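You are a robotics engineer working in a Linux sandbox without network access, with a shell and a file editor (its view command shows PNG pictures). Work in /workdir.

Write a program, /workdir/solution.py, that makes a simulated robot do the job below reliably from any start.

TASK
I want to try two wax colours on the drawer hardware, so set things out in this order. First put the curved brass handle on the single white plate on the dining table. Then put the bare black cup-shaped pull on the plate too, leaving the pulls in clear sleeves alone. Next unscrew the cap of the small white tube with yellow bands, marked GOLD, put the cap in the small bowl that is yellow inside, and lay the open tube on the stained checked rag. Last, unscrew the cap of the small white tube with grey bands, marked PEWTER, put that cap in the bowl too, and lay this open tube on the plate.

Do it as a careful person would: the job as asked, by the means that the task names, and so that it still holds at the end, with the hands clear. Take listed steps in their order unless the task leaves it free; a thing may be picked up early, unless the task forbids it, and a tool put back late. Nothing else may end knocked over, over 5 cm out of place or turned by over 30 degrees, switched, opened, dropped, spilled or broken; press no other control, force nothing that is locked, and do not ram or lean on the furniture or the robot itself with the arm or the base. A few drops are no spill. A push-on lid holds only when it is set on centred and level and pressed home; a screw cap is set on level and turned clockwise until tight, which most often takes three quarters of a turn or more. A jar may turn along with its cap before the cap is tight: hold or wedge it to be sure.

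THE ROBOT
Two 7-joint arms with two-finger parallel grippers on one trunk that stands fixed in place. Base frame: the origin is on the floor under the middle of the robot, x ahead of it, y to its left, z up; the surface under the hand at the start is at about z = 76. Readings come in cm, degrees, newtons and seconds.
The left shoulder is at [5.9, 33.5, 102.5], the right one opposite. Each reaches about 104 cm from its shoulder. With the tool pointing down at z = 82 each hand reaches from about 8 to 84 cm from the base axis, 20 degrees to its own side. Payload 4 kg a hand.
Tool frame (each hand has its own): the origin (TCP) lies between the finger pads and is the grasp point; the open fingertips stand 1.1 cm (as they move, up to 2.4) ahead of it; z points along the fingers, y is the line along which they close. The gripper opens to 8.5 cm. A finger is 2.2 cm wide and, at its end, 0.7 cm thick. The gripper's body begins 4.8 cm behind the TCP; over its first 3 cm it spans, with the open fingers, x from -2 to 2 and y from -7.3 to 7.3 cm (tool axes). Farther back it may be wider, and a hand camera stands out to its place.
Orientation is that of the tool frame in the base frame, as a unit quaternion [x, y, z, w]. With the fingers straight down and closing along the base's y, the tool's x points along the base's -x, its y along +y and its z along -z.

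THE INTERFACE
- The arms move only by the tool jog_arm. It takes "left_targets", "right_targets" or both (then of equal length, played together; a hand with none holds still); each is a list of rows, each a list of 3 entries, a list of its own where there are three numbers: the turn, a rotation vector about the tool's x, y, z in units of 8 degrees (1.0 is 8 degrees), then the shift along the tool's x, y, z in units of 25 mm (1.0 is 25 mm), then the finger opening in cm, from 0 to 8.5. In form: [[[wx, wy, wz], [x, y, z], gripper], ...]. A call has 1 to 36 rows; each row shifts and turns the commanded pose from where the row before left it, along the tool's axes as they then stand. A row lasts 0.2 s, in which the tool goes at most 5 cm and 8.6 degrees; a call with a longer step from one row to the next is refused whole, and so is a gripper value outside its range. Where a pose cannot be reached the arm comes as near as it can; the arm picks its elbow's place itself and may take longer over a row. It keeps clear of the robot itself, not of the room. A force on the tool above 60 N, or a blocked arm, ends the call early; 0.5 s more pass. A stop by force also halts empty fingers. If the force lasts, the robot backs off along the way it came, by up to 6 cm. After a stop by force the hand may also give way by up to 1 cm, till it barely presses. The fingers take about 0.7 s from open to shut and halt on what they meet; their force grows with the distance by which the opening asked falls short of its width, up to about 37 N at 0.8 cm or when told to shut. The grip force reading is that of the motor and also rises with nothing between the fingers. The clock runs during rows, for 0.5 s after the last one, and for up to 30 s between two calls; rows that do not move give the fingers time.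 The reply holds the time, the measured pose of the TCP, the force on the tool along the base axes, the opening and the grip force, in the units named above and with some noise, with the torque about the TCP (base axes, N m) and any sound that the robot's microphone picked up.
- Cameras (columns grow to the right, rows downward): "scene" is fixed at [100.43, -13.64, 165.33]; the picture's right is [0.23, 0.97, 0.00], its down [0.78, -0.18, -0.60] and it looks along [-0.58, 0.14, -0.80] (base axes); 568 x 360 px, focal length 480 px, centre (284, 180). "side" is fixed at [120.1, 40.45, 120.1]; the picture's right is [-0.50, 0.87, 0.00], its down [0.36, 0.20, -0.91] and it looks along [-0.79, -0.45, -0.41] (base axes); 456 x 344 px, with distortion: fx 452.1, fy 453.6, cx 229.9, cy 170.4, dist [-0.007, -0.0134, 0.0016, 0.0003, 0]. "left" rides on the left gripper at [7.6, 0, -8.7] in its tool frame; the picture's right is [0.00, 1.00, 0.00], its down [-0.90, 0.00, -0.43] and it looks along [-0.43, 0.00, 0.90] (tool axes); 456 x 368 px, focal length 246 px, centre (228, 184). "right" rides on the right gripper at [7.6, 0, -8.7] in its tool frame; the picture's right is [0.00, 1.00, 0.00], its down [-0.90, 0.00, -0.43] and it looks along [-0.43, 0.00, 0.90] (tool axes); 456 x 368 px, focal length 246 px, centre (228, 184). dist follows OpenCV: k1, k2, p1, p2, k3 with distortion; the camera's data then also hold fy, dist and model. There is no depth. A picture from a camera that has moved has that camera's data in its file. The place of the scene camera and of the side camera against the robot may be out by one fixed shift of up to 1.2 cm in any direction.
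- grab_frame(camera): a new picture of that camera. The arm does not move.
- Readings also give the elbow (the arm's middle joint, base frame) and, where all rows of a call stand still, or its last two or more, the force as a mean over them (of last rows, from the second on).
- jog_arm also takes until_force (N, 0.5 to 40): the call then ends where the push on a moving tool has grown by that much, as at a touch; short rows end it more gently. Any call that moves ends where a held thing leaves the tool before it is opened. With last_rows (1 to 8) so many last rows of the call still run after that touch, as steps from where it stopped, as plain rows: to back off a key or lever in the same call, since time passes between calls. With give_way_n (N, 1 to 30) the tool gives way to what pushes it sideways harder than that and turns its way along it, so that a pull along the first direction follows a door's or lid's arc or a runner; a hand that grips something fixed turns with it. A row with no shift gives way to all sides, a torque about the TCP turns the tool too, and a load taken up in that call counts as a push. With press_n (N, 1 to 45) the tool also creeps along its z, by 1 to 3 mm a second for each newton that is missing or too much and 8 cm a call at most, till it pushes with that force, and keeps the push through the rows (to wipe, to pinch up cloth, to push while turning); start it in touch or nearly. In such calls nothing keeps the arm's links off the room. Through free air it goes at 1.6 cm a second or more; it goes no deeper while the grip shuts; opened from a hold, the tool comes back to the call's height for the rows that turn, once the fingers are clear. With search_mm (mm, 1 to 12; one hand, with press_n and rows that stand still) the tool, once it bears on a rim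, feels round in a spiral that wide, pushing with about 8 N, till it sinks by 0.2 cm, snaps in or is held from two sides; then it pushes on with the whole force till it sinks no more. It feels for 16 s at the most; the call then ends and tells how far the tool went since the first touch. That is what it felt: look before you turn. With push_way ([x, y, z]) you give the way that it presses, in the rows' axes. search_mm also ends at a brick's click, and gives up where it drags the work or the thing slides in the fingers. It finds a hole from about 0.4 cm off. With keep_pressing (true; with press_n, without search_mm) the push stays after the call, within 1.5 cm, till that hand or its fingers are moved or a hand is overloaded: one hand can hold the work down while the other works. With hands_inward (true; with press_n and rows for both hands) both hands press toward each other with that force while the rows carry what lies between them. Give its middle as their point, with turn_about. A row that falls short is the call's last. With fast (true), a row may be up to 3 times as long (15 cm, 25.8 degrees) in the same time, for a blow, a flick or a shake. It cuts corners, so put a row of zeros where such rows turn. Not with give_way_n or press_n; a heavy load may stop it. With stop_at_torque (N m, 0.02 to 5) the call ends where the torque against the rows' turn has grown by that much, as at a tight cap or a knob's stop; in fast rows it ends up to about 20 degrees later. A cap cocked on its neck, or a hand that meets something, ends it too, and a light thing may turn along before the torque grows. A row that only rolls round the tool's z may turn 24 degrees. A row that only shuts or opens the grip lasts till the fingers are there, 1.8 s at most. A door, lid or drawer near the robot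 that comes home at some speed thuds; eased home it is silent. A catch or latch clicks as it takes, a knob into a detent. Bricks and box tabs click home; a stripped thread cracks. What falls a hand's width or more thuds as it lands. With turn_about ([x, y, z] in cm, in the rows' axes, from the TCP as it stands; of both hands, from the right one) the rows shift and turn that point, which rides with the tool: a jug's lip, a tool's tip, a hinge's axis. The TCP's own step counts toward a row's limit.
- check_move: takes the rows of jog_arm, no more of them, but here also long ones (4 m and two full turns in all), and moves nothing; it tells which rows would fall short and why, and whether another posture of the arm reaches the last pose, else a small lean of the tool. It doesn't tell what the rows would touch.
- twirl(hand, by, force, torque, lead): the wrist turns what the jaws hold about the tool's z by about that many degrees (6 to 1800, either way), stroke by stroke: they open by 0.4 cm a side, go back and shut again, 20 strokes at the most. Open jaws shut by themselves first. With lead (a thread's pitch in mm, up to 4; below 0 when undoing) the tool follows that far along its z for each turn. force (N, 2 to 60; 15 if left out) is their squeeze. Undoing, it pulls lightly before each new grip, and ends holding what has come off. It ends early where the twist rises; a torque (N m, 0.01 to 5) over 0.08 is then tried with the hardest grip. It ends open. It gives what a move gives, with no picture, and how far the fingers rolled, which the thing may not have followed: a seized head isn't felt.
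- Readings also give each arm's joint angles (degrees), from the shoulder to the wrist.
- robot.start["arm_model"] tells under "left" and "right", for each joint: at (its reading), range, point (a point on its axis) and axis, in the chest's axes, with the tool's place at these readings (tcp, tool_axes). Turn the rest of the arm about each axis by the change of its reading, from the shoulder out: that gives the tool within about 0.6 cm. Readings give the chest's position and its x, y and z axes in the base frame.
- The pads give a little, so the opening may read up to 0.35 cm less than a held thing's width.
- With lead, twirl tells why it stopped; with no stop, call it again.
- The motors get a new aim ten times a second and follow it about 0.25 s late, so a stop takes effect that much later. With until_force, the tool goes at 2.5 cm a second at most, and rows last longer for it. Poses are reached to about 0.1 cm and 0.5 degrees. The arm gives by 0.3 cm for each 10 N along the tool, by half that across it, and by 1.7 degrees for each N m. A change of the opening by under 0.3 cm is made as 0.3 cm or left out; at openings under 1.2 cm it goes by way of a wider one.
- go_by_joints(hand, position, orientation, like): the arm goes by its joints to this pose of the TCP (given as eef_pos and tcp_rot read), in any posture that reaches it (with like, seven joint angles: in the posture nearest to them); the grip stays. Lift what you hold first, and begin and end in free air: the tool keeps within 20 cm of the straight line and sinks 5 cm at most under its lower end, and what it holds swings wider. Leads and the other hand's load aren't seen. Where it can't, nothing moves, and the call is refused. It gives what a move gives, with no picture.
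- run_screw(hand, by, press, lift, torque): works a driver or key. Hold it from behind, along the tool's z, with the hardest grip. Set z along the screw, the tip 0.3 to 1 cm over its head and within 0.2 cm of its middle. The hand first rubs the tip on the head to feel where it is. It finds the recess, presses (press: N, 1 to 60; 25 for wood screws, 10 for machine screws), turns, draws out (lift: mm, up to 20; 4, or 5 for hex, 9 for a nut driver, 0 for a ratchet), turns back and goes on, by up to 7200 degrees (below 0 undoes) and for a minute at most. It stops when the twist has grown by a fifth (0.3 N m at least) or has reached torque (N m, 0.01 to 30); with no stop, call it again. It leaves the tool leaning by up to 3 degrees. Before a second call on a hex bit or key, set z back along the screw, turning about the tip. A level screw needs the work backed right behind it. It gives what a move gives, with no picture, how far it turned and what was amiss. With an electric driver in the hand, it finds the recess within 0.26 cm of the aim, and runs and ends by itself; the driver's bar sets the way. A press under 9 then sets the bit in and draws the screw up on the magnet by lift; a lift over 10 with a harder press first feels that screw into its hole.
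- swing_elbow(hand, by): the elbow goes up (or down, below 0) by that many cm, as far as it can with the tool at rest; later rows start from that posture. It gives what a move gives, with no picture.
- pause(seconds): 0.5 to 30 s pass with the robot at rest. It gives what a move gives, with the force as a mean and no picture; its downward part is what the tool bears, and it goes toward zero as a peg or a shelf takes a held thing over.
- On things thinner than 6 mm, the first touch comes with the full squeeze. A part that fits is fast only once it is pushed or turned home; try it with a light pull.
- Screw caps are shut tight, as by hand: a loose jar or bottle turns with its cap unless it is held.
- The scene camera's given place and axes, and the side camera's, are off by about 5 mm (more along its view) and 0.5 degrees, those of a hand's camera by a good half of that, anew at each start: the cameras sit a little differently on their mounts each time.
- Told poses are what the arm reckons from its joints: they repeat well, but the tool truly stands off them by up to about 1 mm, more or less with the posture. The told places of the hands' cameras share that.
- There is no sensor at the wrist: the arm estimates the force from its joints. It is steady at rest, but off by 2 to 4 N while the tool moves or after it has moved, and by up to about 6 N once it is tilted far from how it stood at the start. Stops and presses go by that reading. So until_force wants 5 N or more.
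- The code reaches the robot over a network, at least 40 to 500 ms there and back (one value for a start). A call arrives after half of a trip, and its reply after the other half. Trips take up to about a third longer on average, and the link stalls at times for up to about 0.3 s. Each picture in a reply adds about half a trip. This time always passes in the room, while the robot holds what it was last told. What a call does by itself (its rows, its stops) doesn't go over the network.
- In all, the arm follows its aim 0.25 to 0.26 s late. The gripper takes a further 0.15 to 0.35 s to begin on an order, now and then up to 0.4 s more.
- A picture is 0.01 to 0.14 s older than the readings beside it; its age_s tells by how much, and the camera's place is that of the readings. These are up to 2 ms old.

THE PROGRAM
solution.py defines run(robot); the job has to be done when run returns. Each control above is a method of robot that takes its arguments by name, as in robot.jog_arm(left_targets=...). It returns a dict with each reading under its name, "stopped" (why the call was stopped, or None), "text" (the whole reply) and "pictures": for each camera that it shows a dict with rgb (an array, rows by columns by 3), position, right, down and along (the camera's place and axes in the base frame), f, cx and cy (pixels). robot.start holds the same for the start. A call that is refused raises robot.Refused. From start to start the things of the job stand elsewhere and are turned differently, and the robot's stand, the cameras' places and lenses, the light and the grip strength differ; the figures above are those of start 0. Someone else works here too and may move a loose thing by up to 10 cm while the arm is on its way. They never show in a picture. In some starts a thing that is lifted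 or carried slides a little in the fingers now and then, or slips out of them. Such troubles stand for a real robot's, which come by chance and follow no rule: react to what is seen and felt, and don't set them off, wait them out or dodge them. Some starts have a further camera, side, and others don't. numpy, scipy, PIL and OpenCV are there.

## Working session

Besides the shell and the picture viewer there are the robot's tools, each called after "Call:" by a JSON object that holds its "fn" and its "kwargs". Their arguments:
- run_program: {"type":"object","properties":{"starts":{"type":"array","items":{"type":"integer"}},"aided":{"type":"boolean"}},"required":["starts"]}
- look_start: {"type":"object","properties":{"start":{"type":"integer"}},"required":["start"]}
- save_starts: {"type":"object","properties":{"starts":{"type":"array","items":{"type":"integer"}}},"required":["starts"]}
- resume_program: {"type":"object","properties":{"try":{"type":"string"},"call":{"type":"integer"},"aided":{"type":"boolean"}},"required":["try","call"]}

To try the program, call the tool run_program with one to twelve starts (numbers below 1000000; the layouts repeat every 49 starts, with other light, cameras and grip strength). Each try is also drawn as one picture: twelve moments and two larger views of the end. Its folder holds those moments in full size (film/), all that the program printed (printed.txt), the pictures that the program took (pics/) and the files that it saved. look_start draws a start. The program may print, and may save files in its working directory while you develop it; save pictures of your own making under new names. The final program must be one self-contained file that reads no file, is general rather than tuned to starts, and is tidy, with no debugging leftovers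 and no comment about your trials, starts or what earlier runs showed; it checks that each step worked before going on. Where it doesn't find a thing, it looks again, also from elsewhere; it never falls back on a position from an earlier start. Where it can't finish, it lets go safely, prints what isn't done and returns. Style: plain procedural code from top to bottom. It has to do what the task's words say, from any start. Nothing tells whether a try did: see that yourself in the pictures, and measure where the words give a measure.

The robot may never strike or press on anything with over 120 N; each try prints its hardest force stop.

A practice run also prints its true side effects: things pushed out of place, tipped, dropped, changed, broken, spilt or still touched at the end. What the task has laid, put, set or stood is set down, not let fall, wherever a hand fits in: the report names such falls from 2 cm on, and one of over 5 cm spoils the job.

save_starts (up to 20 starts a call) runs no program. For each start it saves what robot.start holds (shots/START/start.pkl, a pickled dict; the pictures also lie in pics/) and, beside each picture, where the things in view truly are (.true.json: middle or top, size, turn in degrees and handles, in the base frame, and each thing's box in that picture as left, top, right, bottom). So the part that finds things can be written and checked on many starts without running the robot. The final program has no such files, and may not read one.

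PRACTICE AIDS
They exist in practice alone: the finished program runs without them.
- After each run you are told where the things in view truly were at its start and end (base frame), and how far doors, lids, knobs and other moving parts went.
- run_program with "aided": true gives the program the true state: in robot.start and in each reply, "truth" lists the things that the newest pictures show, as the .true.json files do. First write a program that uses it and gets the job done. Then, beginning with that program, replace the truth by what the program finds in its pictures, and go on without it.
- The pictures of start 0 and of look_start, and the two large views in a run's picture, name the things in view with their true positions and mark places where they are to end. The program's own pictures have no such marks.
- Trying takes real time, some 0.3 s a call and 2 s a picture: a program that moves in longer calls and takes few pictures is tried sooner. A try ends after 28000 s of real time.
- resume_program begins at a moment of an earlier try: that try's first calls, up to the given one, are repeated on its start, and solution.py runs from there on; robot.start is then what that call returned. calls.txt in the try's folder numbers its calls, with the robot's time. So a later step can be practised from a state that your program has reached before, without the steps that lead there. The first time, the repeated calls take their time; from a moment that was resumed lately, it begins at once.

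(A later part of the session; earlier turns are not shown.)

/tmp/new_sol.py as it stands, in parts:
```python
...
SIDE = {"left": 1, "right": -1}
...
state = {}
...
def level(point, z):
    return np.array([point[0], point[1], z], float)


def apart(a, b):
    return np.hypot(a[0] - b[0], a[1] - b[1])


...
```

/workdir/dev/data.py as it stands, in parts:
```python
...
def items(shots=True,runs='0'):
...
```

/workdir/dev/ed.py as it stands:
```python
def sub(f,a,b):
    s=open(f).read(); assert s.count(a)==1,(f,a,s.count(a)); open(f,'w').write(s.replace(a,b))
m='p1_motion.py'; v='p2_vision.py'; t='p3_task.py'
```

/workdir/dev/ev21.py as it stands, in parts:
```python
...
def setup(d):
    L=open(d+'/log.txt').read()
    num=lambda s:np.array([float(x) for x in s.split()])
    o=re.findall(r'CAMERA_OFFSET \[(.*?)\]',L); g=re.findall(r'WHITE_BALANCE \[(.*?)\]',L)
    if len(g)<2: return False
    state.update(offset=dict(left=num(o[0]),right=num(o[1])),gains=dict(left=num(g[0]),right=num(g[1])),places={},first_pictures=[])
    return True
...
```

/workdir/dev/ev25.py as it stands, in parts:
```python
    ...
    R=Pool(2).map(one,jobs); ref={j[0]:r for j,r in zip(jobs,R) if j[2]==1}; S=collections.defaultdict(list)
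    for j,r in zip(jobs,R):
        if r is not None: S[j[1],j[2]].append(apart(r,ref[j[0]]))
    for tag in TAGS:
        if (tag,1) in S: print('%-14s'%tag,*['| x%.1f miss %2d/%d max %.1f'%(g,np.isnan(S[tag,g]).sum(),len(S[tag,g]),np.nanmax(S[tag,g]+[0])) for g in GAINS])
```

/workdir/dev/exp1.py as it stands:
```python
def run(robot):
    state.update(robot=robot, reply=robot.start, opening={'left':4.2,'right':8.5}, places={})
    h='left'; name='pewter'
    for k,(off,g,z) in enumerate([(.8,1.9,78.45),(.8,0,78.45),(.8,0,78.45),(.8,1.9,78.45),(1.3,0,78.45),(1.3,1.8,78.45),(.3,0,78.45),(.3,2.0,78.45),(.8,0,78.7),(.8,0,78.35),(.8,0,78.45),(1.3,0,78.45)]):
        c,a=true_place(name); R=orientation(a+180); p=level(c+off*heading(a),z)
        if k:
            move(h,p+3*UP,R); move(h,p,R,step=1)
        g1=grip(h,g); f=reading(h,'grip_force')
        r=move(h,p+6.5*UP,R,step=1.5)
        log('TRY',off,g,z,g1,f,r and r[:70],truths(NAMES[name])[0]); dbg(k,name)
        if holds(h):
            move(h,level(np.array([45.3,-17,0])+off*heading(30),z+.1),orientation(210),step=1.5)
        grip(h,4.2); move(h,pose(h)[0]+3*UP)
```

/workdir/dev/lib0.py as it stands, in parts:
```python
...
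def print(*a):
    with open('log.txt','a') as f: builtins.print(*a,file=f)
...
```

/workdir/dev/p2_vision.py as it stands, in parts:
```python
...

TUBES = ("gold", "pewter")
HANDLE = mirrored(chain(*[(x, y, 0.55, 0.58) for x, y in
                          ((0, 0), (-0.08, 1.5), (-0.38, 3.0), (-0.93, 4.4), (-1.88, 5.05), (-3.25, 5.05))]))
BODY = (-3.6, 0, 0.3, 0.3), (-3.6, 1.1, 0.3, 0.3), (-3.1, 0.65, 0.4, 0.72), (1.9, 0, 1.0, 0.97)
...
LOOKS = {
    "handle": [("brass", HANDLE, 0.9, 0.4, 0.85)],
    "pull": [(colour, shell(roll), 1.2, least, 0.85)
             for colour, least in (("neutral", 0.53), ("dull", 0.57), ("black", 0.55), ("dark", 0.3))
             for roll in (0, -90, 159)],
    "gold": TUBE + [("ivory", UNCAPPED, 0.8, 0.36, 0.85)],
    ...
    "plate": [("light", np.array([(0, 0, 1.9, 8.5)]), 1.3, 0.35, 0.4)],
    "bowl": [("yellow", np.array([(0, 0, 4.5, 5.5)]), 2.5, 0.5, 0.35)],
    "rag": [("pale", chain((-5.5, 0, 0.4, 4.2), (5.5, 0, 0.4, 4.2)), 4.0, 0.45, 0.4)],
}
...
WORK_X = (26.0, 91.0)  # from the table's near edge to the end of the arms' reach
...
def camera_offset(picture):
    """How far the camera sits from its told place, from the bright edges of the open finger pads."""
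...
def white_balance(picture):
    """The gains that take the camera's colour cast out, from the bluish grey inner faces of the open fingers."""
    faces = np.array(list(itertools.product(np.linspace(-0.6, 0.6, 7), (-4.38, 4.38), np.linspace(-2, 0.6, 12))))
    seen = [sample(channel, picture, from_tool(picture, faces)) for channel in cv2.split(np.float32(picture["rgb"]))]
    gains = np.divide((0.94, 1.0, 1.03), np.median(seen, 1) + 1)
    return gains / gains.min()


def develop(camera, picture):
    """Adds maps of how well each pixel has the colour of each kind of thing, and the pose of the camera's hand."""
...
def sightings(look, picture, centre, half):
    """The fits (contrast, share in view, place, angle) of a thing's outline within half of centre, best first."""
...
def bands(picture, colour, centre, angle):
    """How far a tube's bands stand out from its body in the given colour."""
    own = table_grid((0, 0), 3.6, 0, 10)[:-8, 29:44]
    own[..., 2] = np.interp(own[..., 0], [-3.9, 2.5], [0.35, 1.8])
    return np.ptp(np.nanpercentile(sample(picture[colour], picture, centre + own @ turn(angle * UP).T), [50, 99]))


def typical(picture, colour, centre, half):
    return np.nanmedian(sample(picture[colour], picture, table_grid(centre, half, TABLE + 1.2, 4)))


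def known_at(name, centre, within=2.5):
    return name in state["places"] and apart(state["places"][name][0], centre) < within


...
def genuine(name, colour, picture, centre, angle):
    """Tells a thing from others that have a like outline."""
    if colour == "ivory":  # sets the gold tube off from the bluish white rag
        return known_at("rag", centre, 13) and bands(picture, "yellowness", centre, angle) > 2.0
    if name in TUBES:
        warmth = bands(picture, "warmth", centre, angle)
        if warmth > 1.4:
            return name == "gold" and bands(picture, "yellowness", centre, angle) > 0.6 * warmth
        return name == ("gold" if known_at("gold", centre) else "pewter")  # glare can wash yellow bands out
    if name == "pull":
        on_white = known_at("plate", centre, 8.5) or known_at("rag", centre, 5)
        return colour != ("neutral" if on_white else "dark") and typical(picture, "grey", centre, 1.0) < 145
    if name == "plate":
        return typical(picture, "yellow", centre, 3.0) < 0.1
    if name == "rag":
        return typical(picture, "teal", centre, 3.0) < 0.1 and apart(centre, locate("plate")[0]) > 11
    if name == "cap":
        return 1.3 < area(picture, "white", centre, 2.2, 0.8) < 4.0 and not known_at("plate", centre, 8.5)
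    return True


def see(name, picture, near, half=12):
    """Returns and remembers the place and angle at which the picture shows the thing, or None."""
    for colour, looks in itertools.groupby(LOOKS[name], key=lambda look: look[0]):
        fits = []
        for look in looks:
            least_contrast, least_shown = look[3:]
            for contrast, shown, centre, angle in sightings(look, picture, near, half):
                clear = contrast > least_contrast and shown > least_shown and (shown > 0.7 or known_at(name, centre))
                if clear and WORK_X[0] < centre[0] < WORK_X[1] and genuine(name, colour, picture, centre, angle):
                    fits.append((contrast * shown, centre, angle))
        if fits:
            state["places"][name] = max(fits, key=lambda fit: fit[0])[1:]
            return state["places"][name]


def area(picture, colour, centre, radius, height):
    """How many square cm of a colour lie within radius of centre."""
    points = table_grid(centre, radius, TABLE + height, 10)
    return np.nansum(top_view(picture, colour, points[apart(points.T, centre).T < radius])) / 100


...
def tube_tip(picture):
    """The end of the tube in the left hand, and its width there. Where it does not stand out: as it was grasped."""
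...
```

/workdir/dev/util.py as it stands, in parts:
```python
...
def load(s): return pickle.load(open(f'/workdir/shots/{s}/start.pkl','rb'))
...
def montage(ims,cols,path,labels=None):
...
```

```bash
cd /workdir/dev; sed -i 's/places={})/places={},first_pictures=[])/' ev21.py; cat > ev24.py <<'E'
from ev21 import *
from PIL import Image
np.set_printoptions(precision=2,suppress=True)
def raw(f):
    j=json.load(open(f[:-3]+'json')); p={k:(np.array(v) if isinstance(v,list) else v) for k,v in j.items()}
    p['rgb']=np.array(Image.open(f).convert('RGB')); return p
def handpic(f,gap=8.5):
    p=raw(f); hand='left' if 'left' in os.path.basename(f) else 'right'
    A=np.stack([p['right'],p['down'],p['along']],1)@np.array([[0,1,0],[-0.9007,0,-0.4343],[-0.4343,0,0.9007]])
    state['reply']={f'{hand}_eef_pos':p['position']-A@[7.6,0,-8.7],f'{hand}_tcp_rot':Rotation.from_matrix(A).as_quat(),f'{hand}_finger_gap':gap}
    return develop(hand,p)
def begin(d):
    state.update(gains={},offset={},places={},first_pictures=[])
    for h in SIDE:
        state['offset'][h]=camera_offset(handpic(f'{d}/pics/000_{h}.png')); state['gains'][h]=white_balance(handpic(f'{d}/pics/000_{h}.png'))
if __name__=='__main__':
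    d='../runs/046_start43'; begin(d); print(state['gains'],state['offset'])
    for n in(121,124,126,128):
        p=handpic(f'{d}/pics/{n}_right.png',1.5)
        for look in [LOOKS['bowl'][0]]+[("light",np.array([(0,0,4.5,r)]),1.3,0,0) for r in(6.0,6.1,6.2)]:
            print(n,look[0],look[1][0,3],*['%.2f %.2f %s'%(s[0],s[1],s[2][:2]) for s in sightings(look,p,np.array([48.6,-39.6,76]),12)[:1]])
E
python ev24.py; time python ev25.py 0.6,0.8,1,1.3,1.6,2 2>&1 | grep -v -i warn
```

```text
{'left': array([1.01, 1.  , 1.04]), 'right': array([1.  , 1.03, 1.07])} {'left': array([ 0.38, -0.18, -0.28]), 'right': array([0.05, 0.25, 0.3 ])}
121 yellow 5.5 0.45 0.82 [ 48.7 -39.5]
121 light 6.0 0.88 0.86 [ 48.8 -39.5]
121 light 6.1 0.79 0.84 [ 48.8 -39.6]
121 light 6.2 0.71 0.82 [ 48.8 -39.7]
124 yellow 5.5 0.35 0.68 [ 48.5 -39.4]
124 light 6.0 0.88 0.69 [ 48.4 -39.4]
124 light 6.1 0.88 0.68 [ 48.5 -39.4]
124 light 6.2 0.81 0.67 [ 48.6 -39.5]
126 yellow 5.5 0.44 1.00 [ 48.6 -39.4]
126 light 6.0 0.82 1.00 [ 48.6 -39.4]
126 light 6.1 0.77 1.00 [ 48.7 -39.4]
126 light 6.2 0.68 1.00 [ 48.8 -39.5]
128 yellow 5.5 0.40 1.00 [ 48.7 -39.8]
128 light 6.0 0.90 1.00 [ 48.8 -39.7]
128 light 6.1 0.87 1.00 [ 48.8 -39.7]
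128 light 6.2 0.78 1.00 [ 48.9 -39.7]
pickup-handle  | x0.6 miss  0/32 max 0.2 | x0.8 miss  0/32 max 0.3 | x1.0 miss  0/32 max 0.0 | x1.3 miss  0/32 max 0.2 | x1.6 miss  1/32 max 0.3 | x2.0 miss  4/32 max 0.3
pickup-pull    | x0.6 miss  0/32 max 0.5 | x0.8 miss  0/32 max 0.5 | x1.0 miss  0/32 max 0.0 | x1.3 miss  0/32 max 0.6 | x1.6 miss  0/32 max 0.6 | x2.0 miss  1/32 max 0.6
pickup-gold    | x0.6 miss  0/31 max 0.1 | x0.8 miss  0/31 max 0.1 | x1.0 miss  0/31 max 0.0 | x1.3 miss  0/31 max 0.1 | x1.6 miss  0/31 max 0.1 | x2.0 miss  0/31 max 0.2
pickup-pewter  | x0.6 miss  1/31 max 0.1 | x0.8 miss  1/31 max 0.1 | x1.0 miss  0/31 max 0.0 | x1.3 miss  0/31 max 0.1 | x1.6 miss  0/31 max 0.1 | x2.0 miss  0/31 max 0.2
carryto-plate  | x0.6 miss  0/32 max 0.1 | x0.8 miss  0/32 max 0.1 | x1.0 miss  0/32 max 0.0 | x1.3 miss  1/32 max 0.2 | x1.6 miss  1/32 max 0.2 | x2.0 miss  2/32 max 0.3
carryto-bowl   | x0.6 miss  0/31 max 0.5 | x0.8 miss  0/31 max 0.3 | x1.0 miss  0/31 max 0.0 | x1.3 miss  3/31 max 0.1 | x1.6 miss  8/31 max 0.1 | x2.0 miss 13/31 max 0.1
carryto-rag    | x0.6 miss  0/31 max 0.2 | x0.8 miss  0/31 max 0.0 | x1.0 miss  0/31 max 0.0 | x1.3 miss  0/31 max 0.2 | x1.6 miss  0/31 max 0.2 | x2.0 miss  0/31 max 0.2
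putcapinbowl   | x0.6 miss  0/31 max 0.3 | x0.8 miss  0/31 max 0.1 | x1.0 miss  0/31 max 0.0 | x1.3 miss  2/31 max 0.5 | x1.6 miss  4/31 max 0.6 | x2.0 miss  9/31 max 0.6
real	3m59.743s
user	7m44.472s
sys	0m7.511s
```

```bash
cd /workdir/dev; python - <<'E'
from ed import *
sub(v,'''    "bowl": [("yellow", np.array([(0, 0, 4.5, 5.5)]), 2.5, 0.5, 0.35)],
''','''    "bowl": [("yellow", np.array([(0, 0, 4.5, 5.5)]), 2.5, 0.5, 0.35),
             ("light", np.array([(0, 0, 4.5, 6.0)]), 1.3, 0.35, 0.5)],
''')
sub(v,'''    if name == "rag":
        return typical''','''    if name == "bowl":
        return colour == "yellow" or typical(picture, "brass", centre, 3.0) > 0.9
    if name == "rag":
        return typical''')
s=open('ev25.py').read()
s+='''    for j,r in zip(jobs,R):
        if r is not None and np.isnan(r[0]): print('MISS',j[0][8:],j[2])
'''
open('ev25.py','w').write(s)
E
python ev25.py 0.8,1,1.3,1.6,2 bowl plate pewter handle 2>&1 | grep -v -i warn
cat > ev26.py <<'E'
from ev21 import *
import collections
np.set_printoptions(precision=1,suppress=True,linewidth=200)
def load(f,g):
    setup(os.path.dirname(f)); d=pickle.load(open(f,'rb')); state['reply']=d['reply']
    return develop(d['cam'],dict(d['pic'],rgb=np.uint8(np.clip(d['pic']['rgb']*g,0,255)))),d['reply'].get('truth',[])
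def at(T,n): return [level(t['centre'],76) for t in T if t['name']==n and t['centre'][2]<80]
if __name__=='__main__':
  S=collections.defaultdict(list)
  for d in sorted(glob.glob('../runs/03[046]*')):
    for g in(0.7,1,1.3,1.6):
        for f in glob.glob(d+'/*putonplate*.pkl'):
            p,T=load(f,g); c=at(T,'tea plate')[0]; h='handle' in f
            S['brass' if h else 'dark',g].append(area(p,'brass' if h else 'dark',c,8,1.9))
            if h: S['dark-none',g].append(area(p,'dark',c,8,1.9))
        for f in glob.glob(d+'/*putcap*.pkl')+glob.glob(d+'/*carryto-bowl*.pkl'):
            p,T=load(f,g); c=at(T,'small bowl')[0]; n=sum(apart(c,k)<4 for k in at(T,'tube cap'))
            S['caps%d'%n,g].append(area(p,'pale',c,3.2,1.6))
        for tag in('unscrew','drawcap'):
            for f in glob.glob(d+f'/*{tag}*.pkl'):
                p,T=load(f,g); tip,w=tube_tip(p); S[tag+' w*10',g].append(10*w); S[tag+' x',g].append(((tip-p['tcp'])@p['axes'])[0])
  for k in sorted(S): print(k,len(S[k]),np.sort(S[k])[:3],round(np.median(S[k]),1),np.sort(S[k])[-3:])
E
python ev26.py
```

```text
pickup-handle  | x0.8 miss  0/32 max 0.3 | x1.0 miss  0/32 max 0.0 | x1.3 miss  0/32 max 0.2 | x1.6 miss  1/32 max 0.3 | x2.0 miss  4/32 max 0.3
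pickup-pewter  | x0.8 miss  1/31 max 0.1 | x1.0 miss  0/31 max 0.0 | x1.3 miss  0/31 max 0.1 | x1.6 miss  0/31 max 0.1 | x2.0 miss  0/31 max 0.2
carryto-plate  | x0.8 miss  0/32 max 0.1 | x1.0 miss  0/32 max 0.0 | x1.3 miss  1/32 max 0.2 | x1.6 miss  1/32 max 0.2 | x2.0 miss  2/32 max 0.3
carryto-bowl   | x0.8 miss  0/31 max 0.3 | x1.0 miss  0/31 max 0.0 | x1.3 miss  0/31 max 0.2 | x1.6 miss  0/31 max 0.2 | x2.0 miss  0/31 max 0.3
putcapinbowl   | x0.8 miss  0/31 max 0.1 | x1.0 miss  0/31 max 0.0 | x1.3 miss  0/31 max 0.7 | x1.6 miss  0/31 max 0.7 | x2.0 miss  0/31 max 0.7
MISS 030_start170/p27_pickup-pewter_left.pkl 0.8
MISS 030_start177/p09_pickup-handle_right.pkl 1.6
MISS 030_start177/p09_pickup-handle_right.pkl 2.0
MISS 030_start177/p47_carryto-plate_left.pkl 2.0
MISS 034_start210/p09_pickup-handle_left.pkl 2.0
MISS 034_start222/p11_pickup-handle_right.pkl 2.0
MISS 036_start222/p11_pickup-handle_right.pkl 2.0
MISS 036_start247/p32_carryto-plate_left.pkl 1.3
MISS 036_start247/p32_carryto-plate_left.pkl 1.6
MISS 036_start247/p32_carryto-plate_left.pkl 2.0
('brass', 0.7) 32 [8.9 9.2 9.3] 10.2 [11.4 11.4 11.5]
('brass', 1) 32 [10.2 10.3 10.6] 11.5 [12.6 12.7 12.7]
('brass', 1.3) 32 [10.  10.1 10.2] 11.2 [11.8 12.  12.2]
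('brass', 1.6) 32 [9.7 9.7 9.7] 10.9 [11.7 11.9 11.9]
('caps0', 0.7) 31 [0. 0. 0.] 0.0 [0.1 0.1 0.2]
('caps0', 1) 31 [0. 0. 0.] 0.0 [0.1 0.1 0.1]
('caps0', 1.3) 31 [0. 0. 0.] 0.0 [0.2 0.2 0.3]
('caps0', 1.6) 31 [0. 0. 0.] 0.0 [0.3 0.3 0.4]
('caps1', 0.7) 62 [1.8 1.8 1.8] 2.0 [2.3 2.3 2.4]
('caps1', 1) 62 [1.7 1.8 1.8] 1.9 [2.2 2.2 2.3]
('caps1', 1.3) 62 [1.8 1.8 1.9] 2.0 [2.3 2.3 2.4]
('caps1', 1.6) 62 [1.9 1.9 1.9] 2.0 [2.4 2.4 2.5]
('caps2', 0.7) 31 [3.6 3.7 3.7] 4.0 [4.4 4.4 4.5]
('caps2', 1) 31 [3.6 3.7 3.7] 3.9 [4.2 4.3 4.3]
('caps2', 1.3) 31 [3.7 3.7 3.8] 4.0 [4.3 4.3 4.4]
('caps2', 1.6) 31 [3.8 3.8 3.8] 4.0 [4.4 4.4 4.5]
('dark', 0.7) 31 [21.8 22.2 23.3] 30.5 [35.4 36.6 36.7]
('dark', 1) 31 [19.4 20.4 21.5] 29.9 [34.7 35.9 36.2]
('dark', 1.3) 31 [13.4 14.1 14.3] 21.1 [29.8 31.1 34.7]
('dark', 1.6) 31 [8.  8.5 9.9] 16.0 [22.7 23.2 34. ]
('dark-none', 0.7) 32 [0.2 0.3 0.8] 2.3 [3.4 3.6 3.6]
('dark-none', 1) 32 [0.  0.2 0.3] 1.7 [2.8 2.8 2.9]
('dark-none', 1.3) 32 [0. 0. 0.] 0.2 [1.2 1.6 1.6]
('dark-none', 1.6) 32 [0. 0. 0.] 0.0 [0.1 0.3 0.6]
('drawcap w*10', 0.7) 62 [7.2 7.6 7.6] 8.4 [8.8 8.8 8.8]
('drawcap w*10', 1) 62 [7.2 7.6 7.6] 8.4 [8.8 8.8 9.2]
('drawcap w*10', 1.3) 62 [7.6 8.  8. ] 8.8 [9.2 9.2 9.2]
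('drawcap w*10', 1.6) 62 [8.  8.4 8.4] 8.8 [10.  10.  10.4]
('drawcap x', 0.7) 62 [2.8 2.8 2.8] 2.9 [3.1 3.1 3.2]
('drawcap x', 1) 62 [2.8 2.8 2.8] 2.9 [3.1 3.2 3.2]
('drawcap x', 1.3) 62 [2.8 2.8 2.9] 3.0 [3.2 3.2 3.2]
('drawcap x', 1.6) 62 [2.9 2.9 2.9] 3.0 [3.2 3.2 3.2]
('unscrew w*10', 0.7) 62 [14.8 14.8 14.8] 15.2 [15.6 15.6 15.6]
('unscrew w*10', 1) 62 [14.8 14.8 15. ] 15.2 [15.6 15.6 15.6]
('unscrew w*10', 1.3) 62 [15.2 15.2 15.2] 15.6 [16. 16. 16.]
('unscrew w*10', 1.6) 62 [15.2 15.2 15.2] 15.6 [16.  16.  16.4]
('unscrew x', 0.7) 62 [3.2 3.2 3.3] 3.5 [3.7 3.7 3.8]
('unscrew x', 1) 62 [3.2 3.2 3.3] 3.5 [3.7 3.7 3.8]
('unscrew x', 1.3) 62 [3.2 3.3 3.3] 3.5 [3.7 3.7 3.9]
('unscrew x', 1.6) 62 [3.2 3.3 3.3] 3.6 [3.7 3.8 3.9]
```

```bash
cd /workdir/dev; cat > ev27.py <<'E'
from ev26 import *
np.set_printoptions(precision=2)
ims=[]
for f,g,name,tn,col in(('036_start247/p32_carryto-plate_left.pkl',1.3,'plate','tea plate','light'),('030_start170/p27_pickup-pewter_left.pkl',0.8,'pewter','pewter wax tube','white'),('030_start177/p09_pickup-handle_right.pkl',1.6,'handle','curved brass handle','brass')):
    for gg in(1,g):
        p,T=load('../runs/'+f,gg); c=at(T,tn)[0]
        s=sightings(LOOKS[name][0],p,c,12)[0]
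        print(f,gg,'%.2f %.2f'%s[:2],s[2]-c,'yellow',typical(p,'yellow',s[2],3),'warmth',bands(p,'warmth',*s[2:]),bands(p,'yellowness',*s[2:]),state['gains'])
    ims+=[p['rgb'],np.uint8(255*p[col])]
montage(ims[::2]+ims[1::2],3,'/workdir/view/a.png')
E
python ev27.py
```

```text
036_start247/p32_carryto-plate_left.pkl 1 0.38 0.59 [-0.1  0.   0. ] yellow 0.0 warmth 0.47037685513496397 0.31984191536903384 {'left': array([1.  , 1.03, 1.05]), 'right': array([1.  , 1.01, 1.02])}
036_start247/p32_carryto-plate_left.pkl 1.3 0.33 0.59 [-0.1  0.   0. ] yellow 0.0 warmth 0.5385346180200576 0.44813092589378356 {'left': array([1.  , 1.03, 1.05]), 'right': array([1.  , 1.01, 1.02])}
030_start170/p27_pickup-pewter_left.pkl 1 0.81 1.00 [-0.2  0.2  0. ] yellow 0.0 warmth 0.02413869334181072 0.0 {'left': array([1.  , 1.2 , 1.39]), 'right': array([1.03, 1.  , 1.01])}
030_start170/p27_pickup-pewter_left.pkl 0.8 0.82 1.00 [-0.2  0.2  0. ] yellow 0.0 warmth 1.5277654385566708 0.12294949412345857 {'left': array([1.  , 1.2 , 1.39]), 'right': array([1.03, 1.  , 1.01])}
030_start177/p09_pickup-handle_right.pkl 1 0.63 1.00 [1.3 0.1 0. ] yellow 0.0 warmth 3.041629228591919 3.904698371887207 {'left': array([1., 1., 1.]), 'right': array([1.  , 1.03, 1.04])}
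030_start177/p09_pickup-handle_right.pkl 1.6 0.39 1.00 [1.4 0.1 0. ] yellow 0.0 warmth 2.969831056594848 4.941903305053711 {'left': array([1., 1., 1.]), 'right': array([1.  , 1.03, 1.04])}
```

View /workdir/view/a.png

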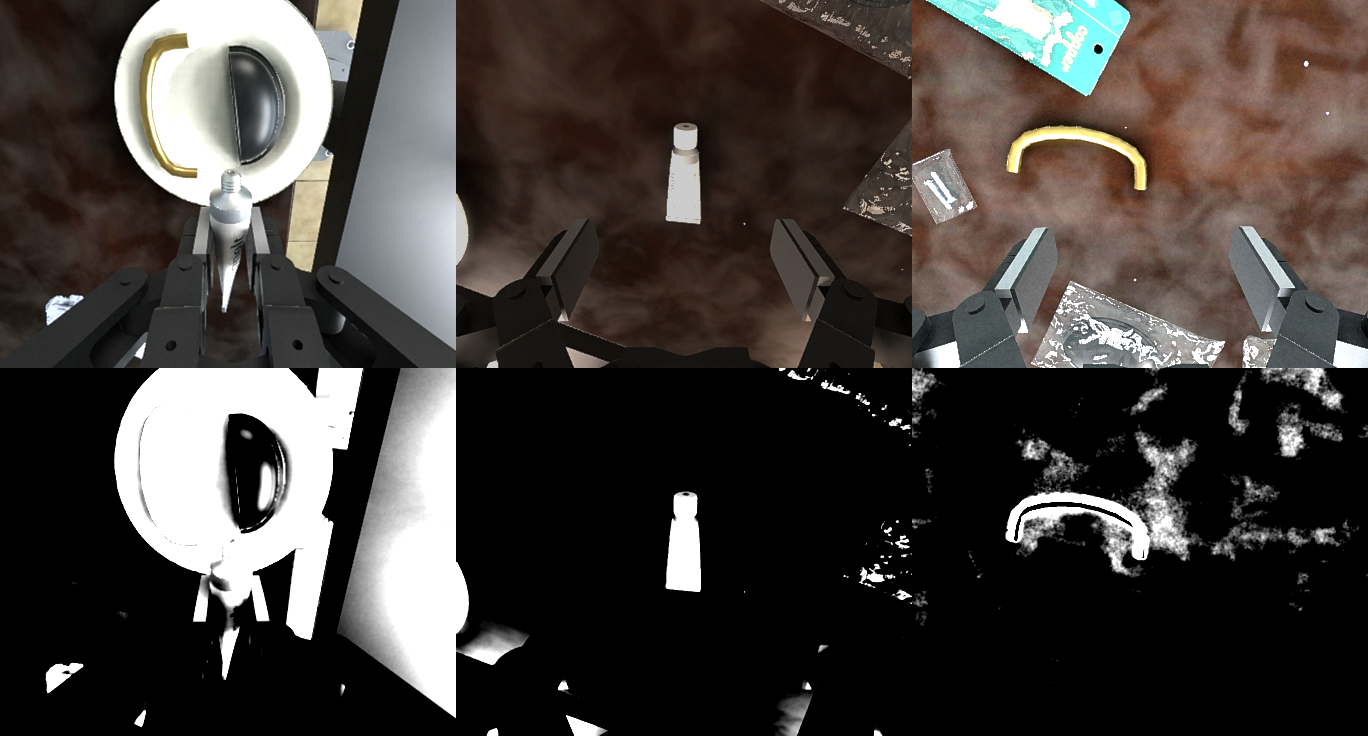

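```bash
cd /workdir/dev; python - <<'E'
from ed import *
sub(v,'''                clear = contrast > least_contrast and shown > least_shown and (shown > 0.7 or known_at(name, centre))
                if clear and WORK_X[0] < centre[0] < WORK_X[1] and genuine(name, colour, picture, centre, angle):
''','''                if name in DESTINATIONS and known_at(name, centre):  # confirming a place takes less than finding it
                    clear = contrast > 0.6 * least_contrast and shown > least_shown
                else:
                    clear = contrast > least_contrast and shown > max(least_shown, 0.7)
                if clear and WORK_X[0] < centre[0] < WORK_X[1] and genuine(name, colour, picture, centre, angle):
''')
sub(v,'''TUBES = ("gold", "pewter")
''','''TUBES = ("gold", "pewter")
DESTINATIONS = ("plate", "bowl", "rag")
''')
E
cat p1_motion.py p2_vision.py p3_task.py > ../solution.py; awk 'length>120' ../solution.py; python -m py_compile ../solution.py && echo compiled; md5sum ../solution.py; python ev25.py 0.7,1,1.3,1.6,2 bowl plate rag 2>&1 | grep -v -i warn
```

```text
compiled
08eeccbfd613fd2f7545ff84d62bcfaf  ../solution.py
carryto-plate  | x0.7 miss  0/32 max 0.1 | x1.0 miss  0/32 max 0.0 | x1.3 miss  0/32 max 0.2 | x1.6 miss  0/32 max 0.2 | x2.0 miss  0/32 max 0.3
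carryto-bowl   | x0.7 miss  0/31 max 0.5 | x1.0 miss  0/31 max 0.0 | x1.3 miss  0/31 max 0.1 | x1.6 miss  0/31 max 0.2 | x2.0 miss  0/31 max 0.8
carryto-rag    | x0.7 miss  0/31 max 0.0 | x1.0 miss  0/31 max 0.0 | x1.3 miss  0/31 max 0.2 | x1.6 miss  0/31 max 0.2 | x2.0 miss  0/31 max 0.2
putcapinbowl   | x0.7 miss  0/31 max 0.2 | x1.0 miss  0/31 max 0.0 | x1.3 miss  0/31 max 0.6 | x1.6 miss  0/31 max 0.8 | x2.0 miss  0/31 max 0.7
```

Call:
{"fn": "run_program", "kwargs": {"starts": [43]}}

```text
start 43: the program ran to its end; ended at 311 s after 155 calls; force stops 0; side effects: none; picture: runs/047_start43/film.png
truly, at the start (base frame, cm): curved brass handle middle [76.4, 16.0, 76.5], turned -3.0 degrees; tea plate middle [38.7, 1.2, 77.0], turned 0.0 degrees; cup pull middle [68.3, 27.6, 77.1], turned 117.0 degrees; gold wax tube middle [51.6, -13.6, 76.7], turned 110.0 degrees; small bowl middle [48.6, -39.6, 78.3], turned 92.0 degrees; checked rag middle [47.9, 23.0, 76.3], its own corners [[42.8, 31.7, 76.8], [40.5, 21.0, 76.3], [57.7, 15.3, 76.1], [58.7, 19.9, 76.6]], 100% lying open; pewter wax tube middle [50.3, -24.0, 76.7], turned 120.0 degrees; tube cap middle [53.6, -22.1, 77.2], turned 120.0 degrees; tube cap middle [55.1, -12.3, 77.2], turned 110.0 degrees; pull sleeve middle [67.0, -24.3, 77.0], its own corners [[70.4, -16.6, 76.8], [61.2, -17.8, 76.4], [64.2, -32.1, 77.0], [72.3, -30.7, 77.0]], 92% lying open; wrapped cup pull middle [67.2, -25.4, 77.2], turned 100.0 degrees; pull sleeve middle [67.7, -6.8, 77.0], its own corners [[60.8, -11.7, 76.9], [69.4, -15.2, 76.4], [74.0, -1.4, 77.0], [66.2, 1.5, 77.0]], 93% lying open; wrapped cup pull middle [68.0, -5.7, 77.2], turned -110.0 degrees; empty sleeve middle [61.0, -42.8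, 76.1], its own corners [[57.7, -51.1, 76.2], [66.9, -49.5, 76.3], [64.2, -34.8, 76.1], [55.2, -36.4, 76.3]], 100% lying open; pull sleeve middle [78.3, -40.0, 77.0], its own corners [[70.3, -37.2, 76.8], [72.3, -46.3, 76.4], [86.3, -42.1, 77.0], [84.2, -34.1, 77.1]], 92% lying open; wrapped cup pull middle [79.4, -39.6, 77.2], turned -165.0 degrees
truly, at the end (base frame, cm): curved brass handle middle [43.5, 1.2, 78.0], turned -90.0 degrees; tea plate middle [38.7, 1.2, 77.0], turned 0.0 degrees; cup pull middle [35.9, 0.8, 77.6], turned 94.0 degrees; gold wax tube middle [48.2, 21.8, 76.9], turned -116.0 degrees; small bowl middle [48.6, -39.6, 78.3], turned 92.0 degrees; checked rag middle [47.9, 23.0, 76.3], its own corners [[42.8, 31.7, 76.9], [40.5, 21.0, 76.2], [57.7, 15.3, 76.1], [58.7, 19.9, 76.8]], 100% lying open; pewter wax tube middle [41.7, 1.2, 77.2], turned 180.0 degrees; tube cap middle [47.8, -40.8, 77.4], turned -126.0 degrees; tube cap middle [49.5, -38.6, 77.4], turned -128.0 degrees; empty sleeve middle [61.0, -42.8, 76.1], its own corners [[57.7, -51.1, 76.2], [66.9, -49.5, 76.3], [64.2, -34.8, 76.1], [55.2, -36.4, 76.3]], 100% lying open; wrapped cup pull middle [67.2, -25.4, 77.2], turned 100.0 degrees; pull sleeve middle [67.0, -24.3, 77.0], its own corners [[70.4, -16.6, 76.8], [61.2, -17.8, 76.4], [64.2, -32.1, 77.0], [72.3, -30.7, 77.0]], 92% lying open; pull sleeve middle [78.3, -40.0, 77.0], its own corners [[70.3, -37.2, 76.8], [72.3, -46.3, 76.4], [86.3, -42.1, 77.0], [84.2, -34.1, 77.1]], 92% lying open
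```

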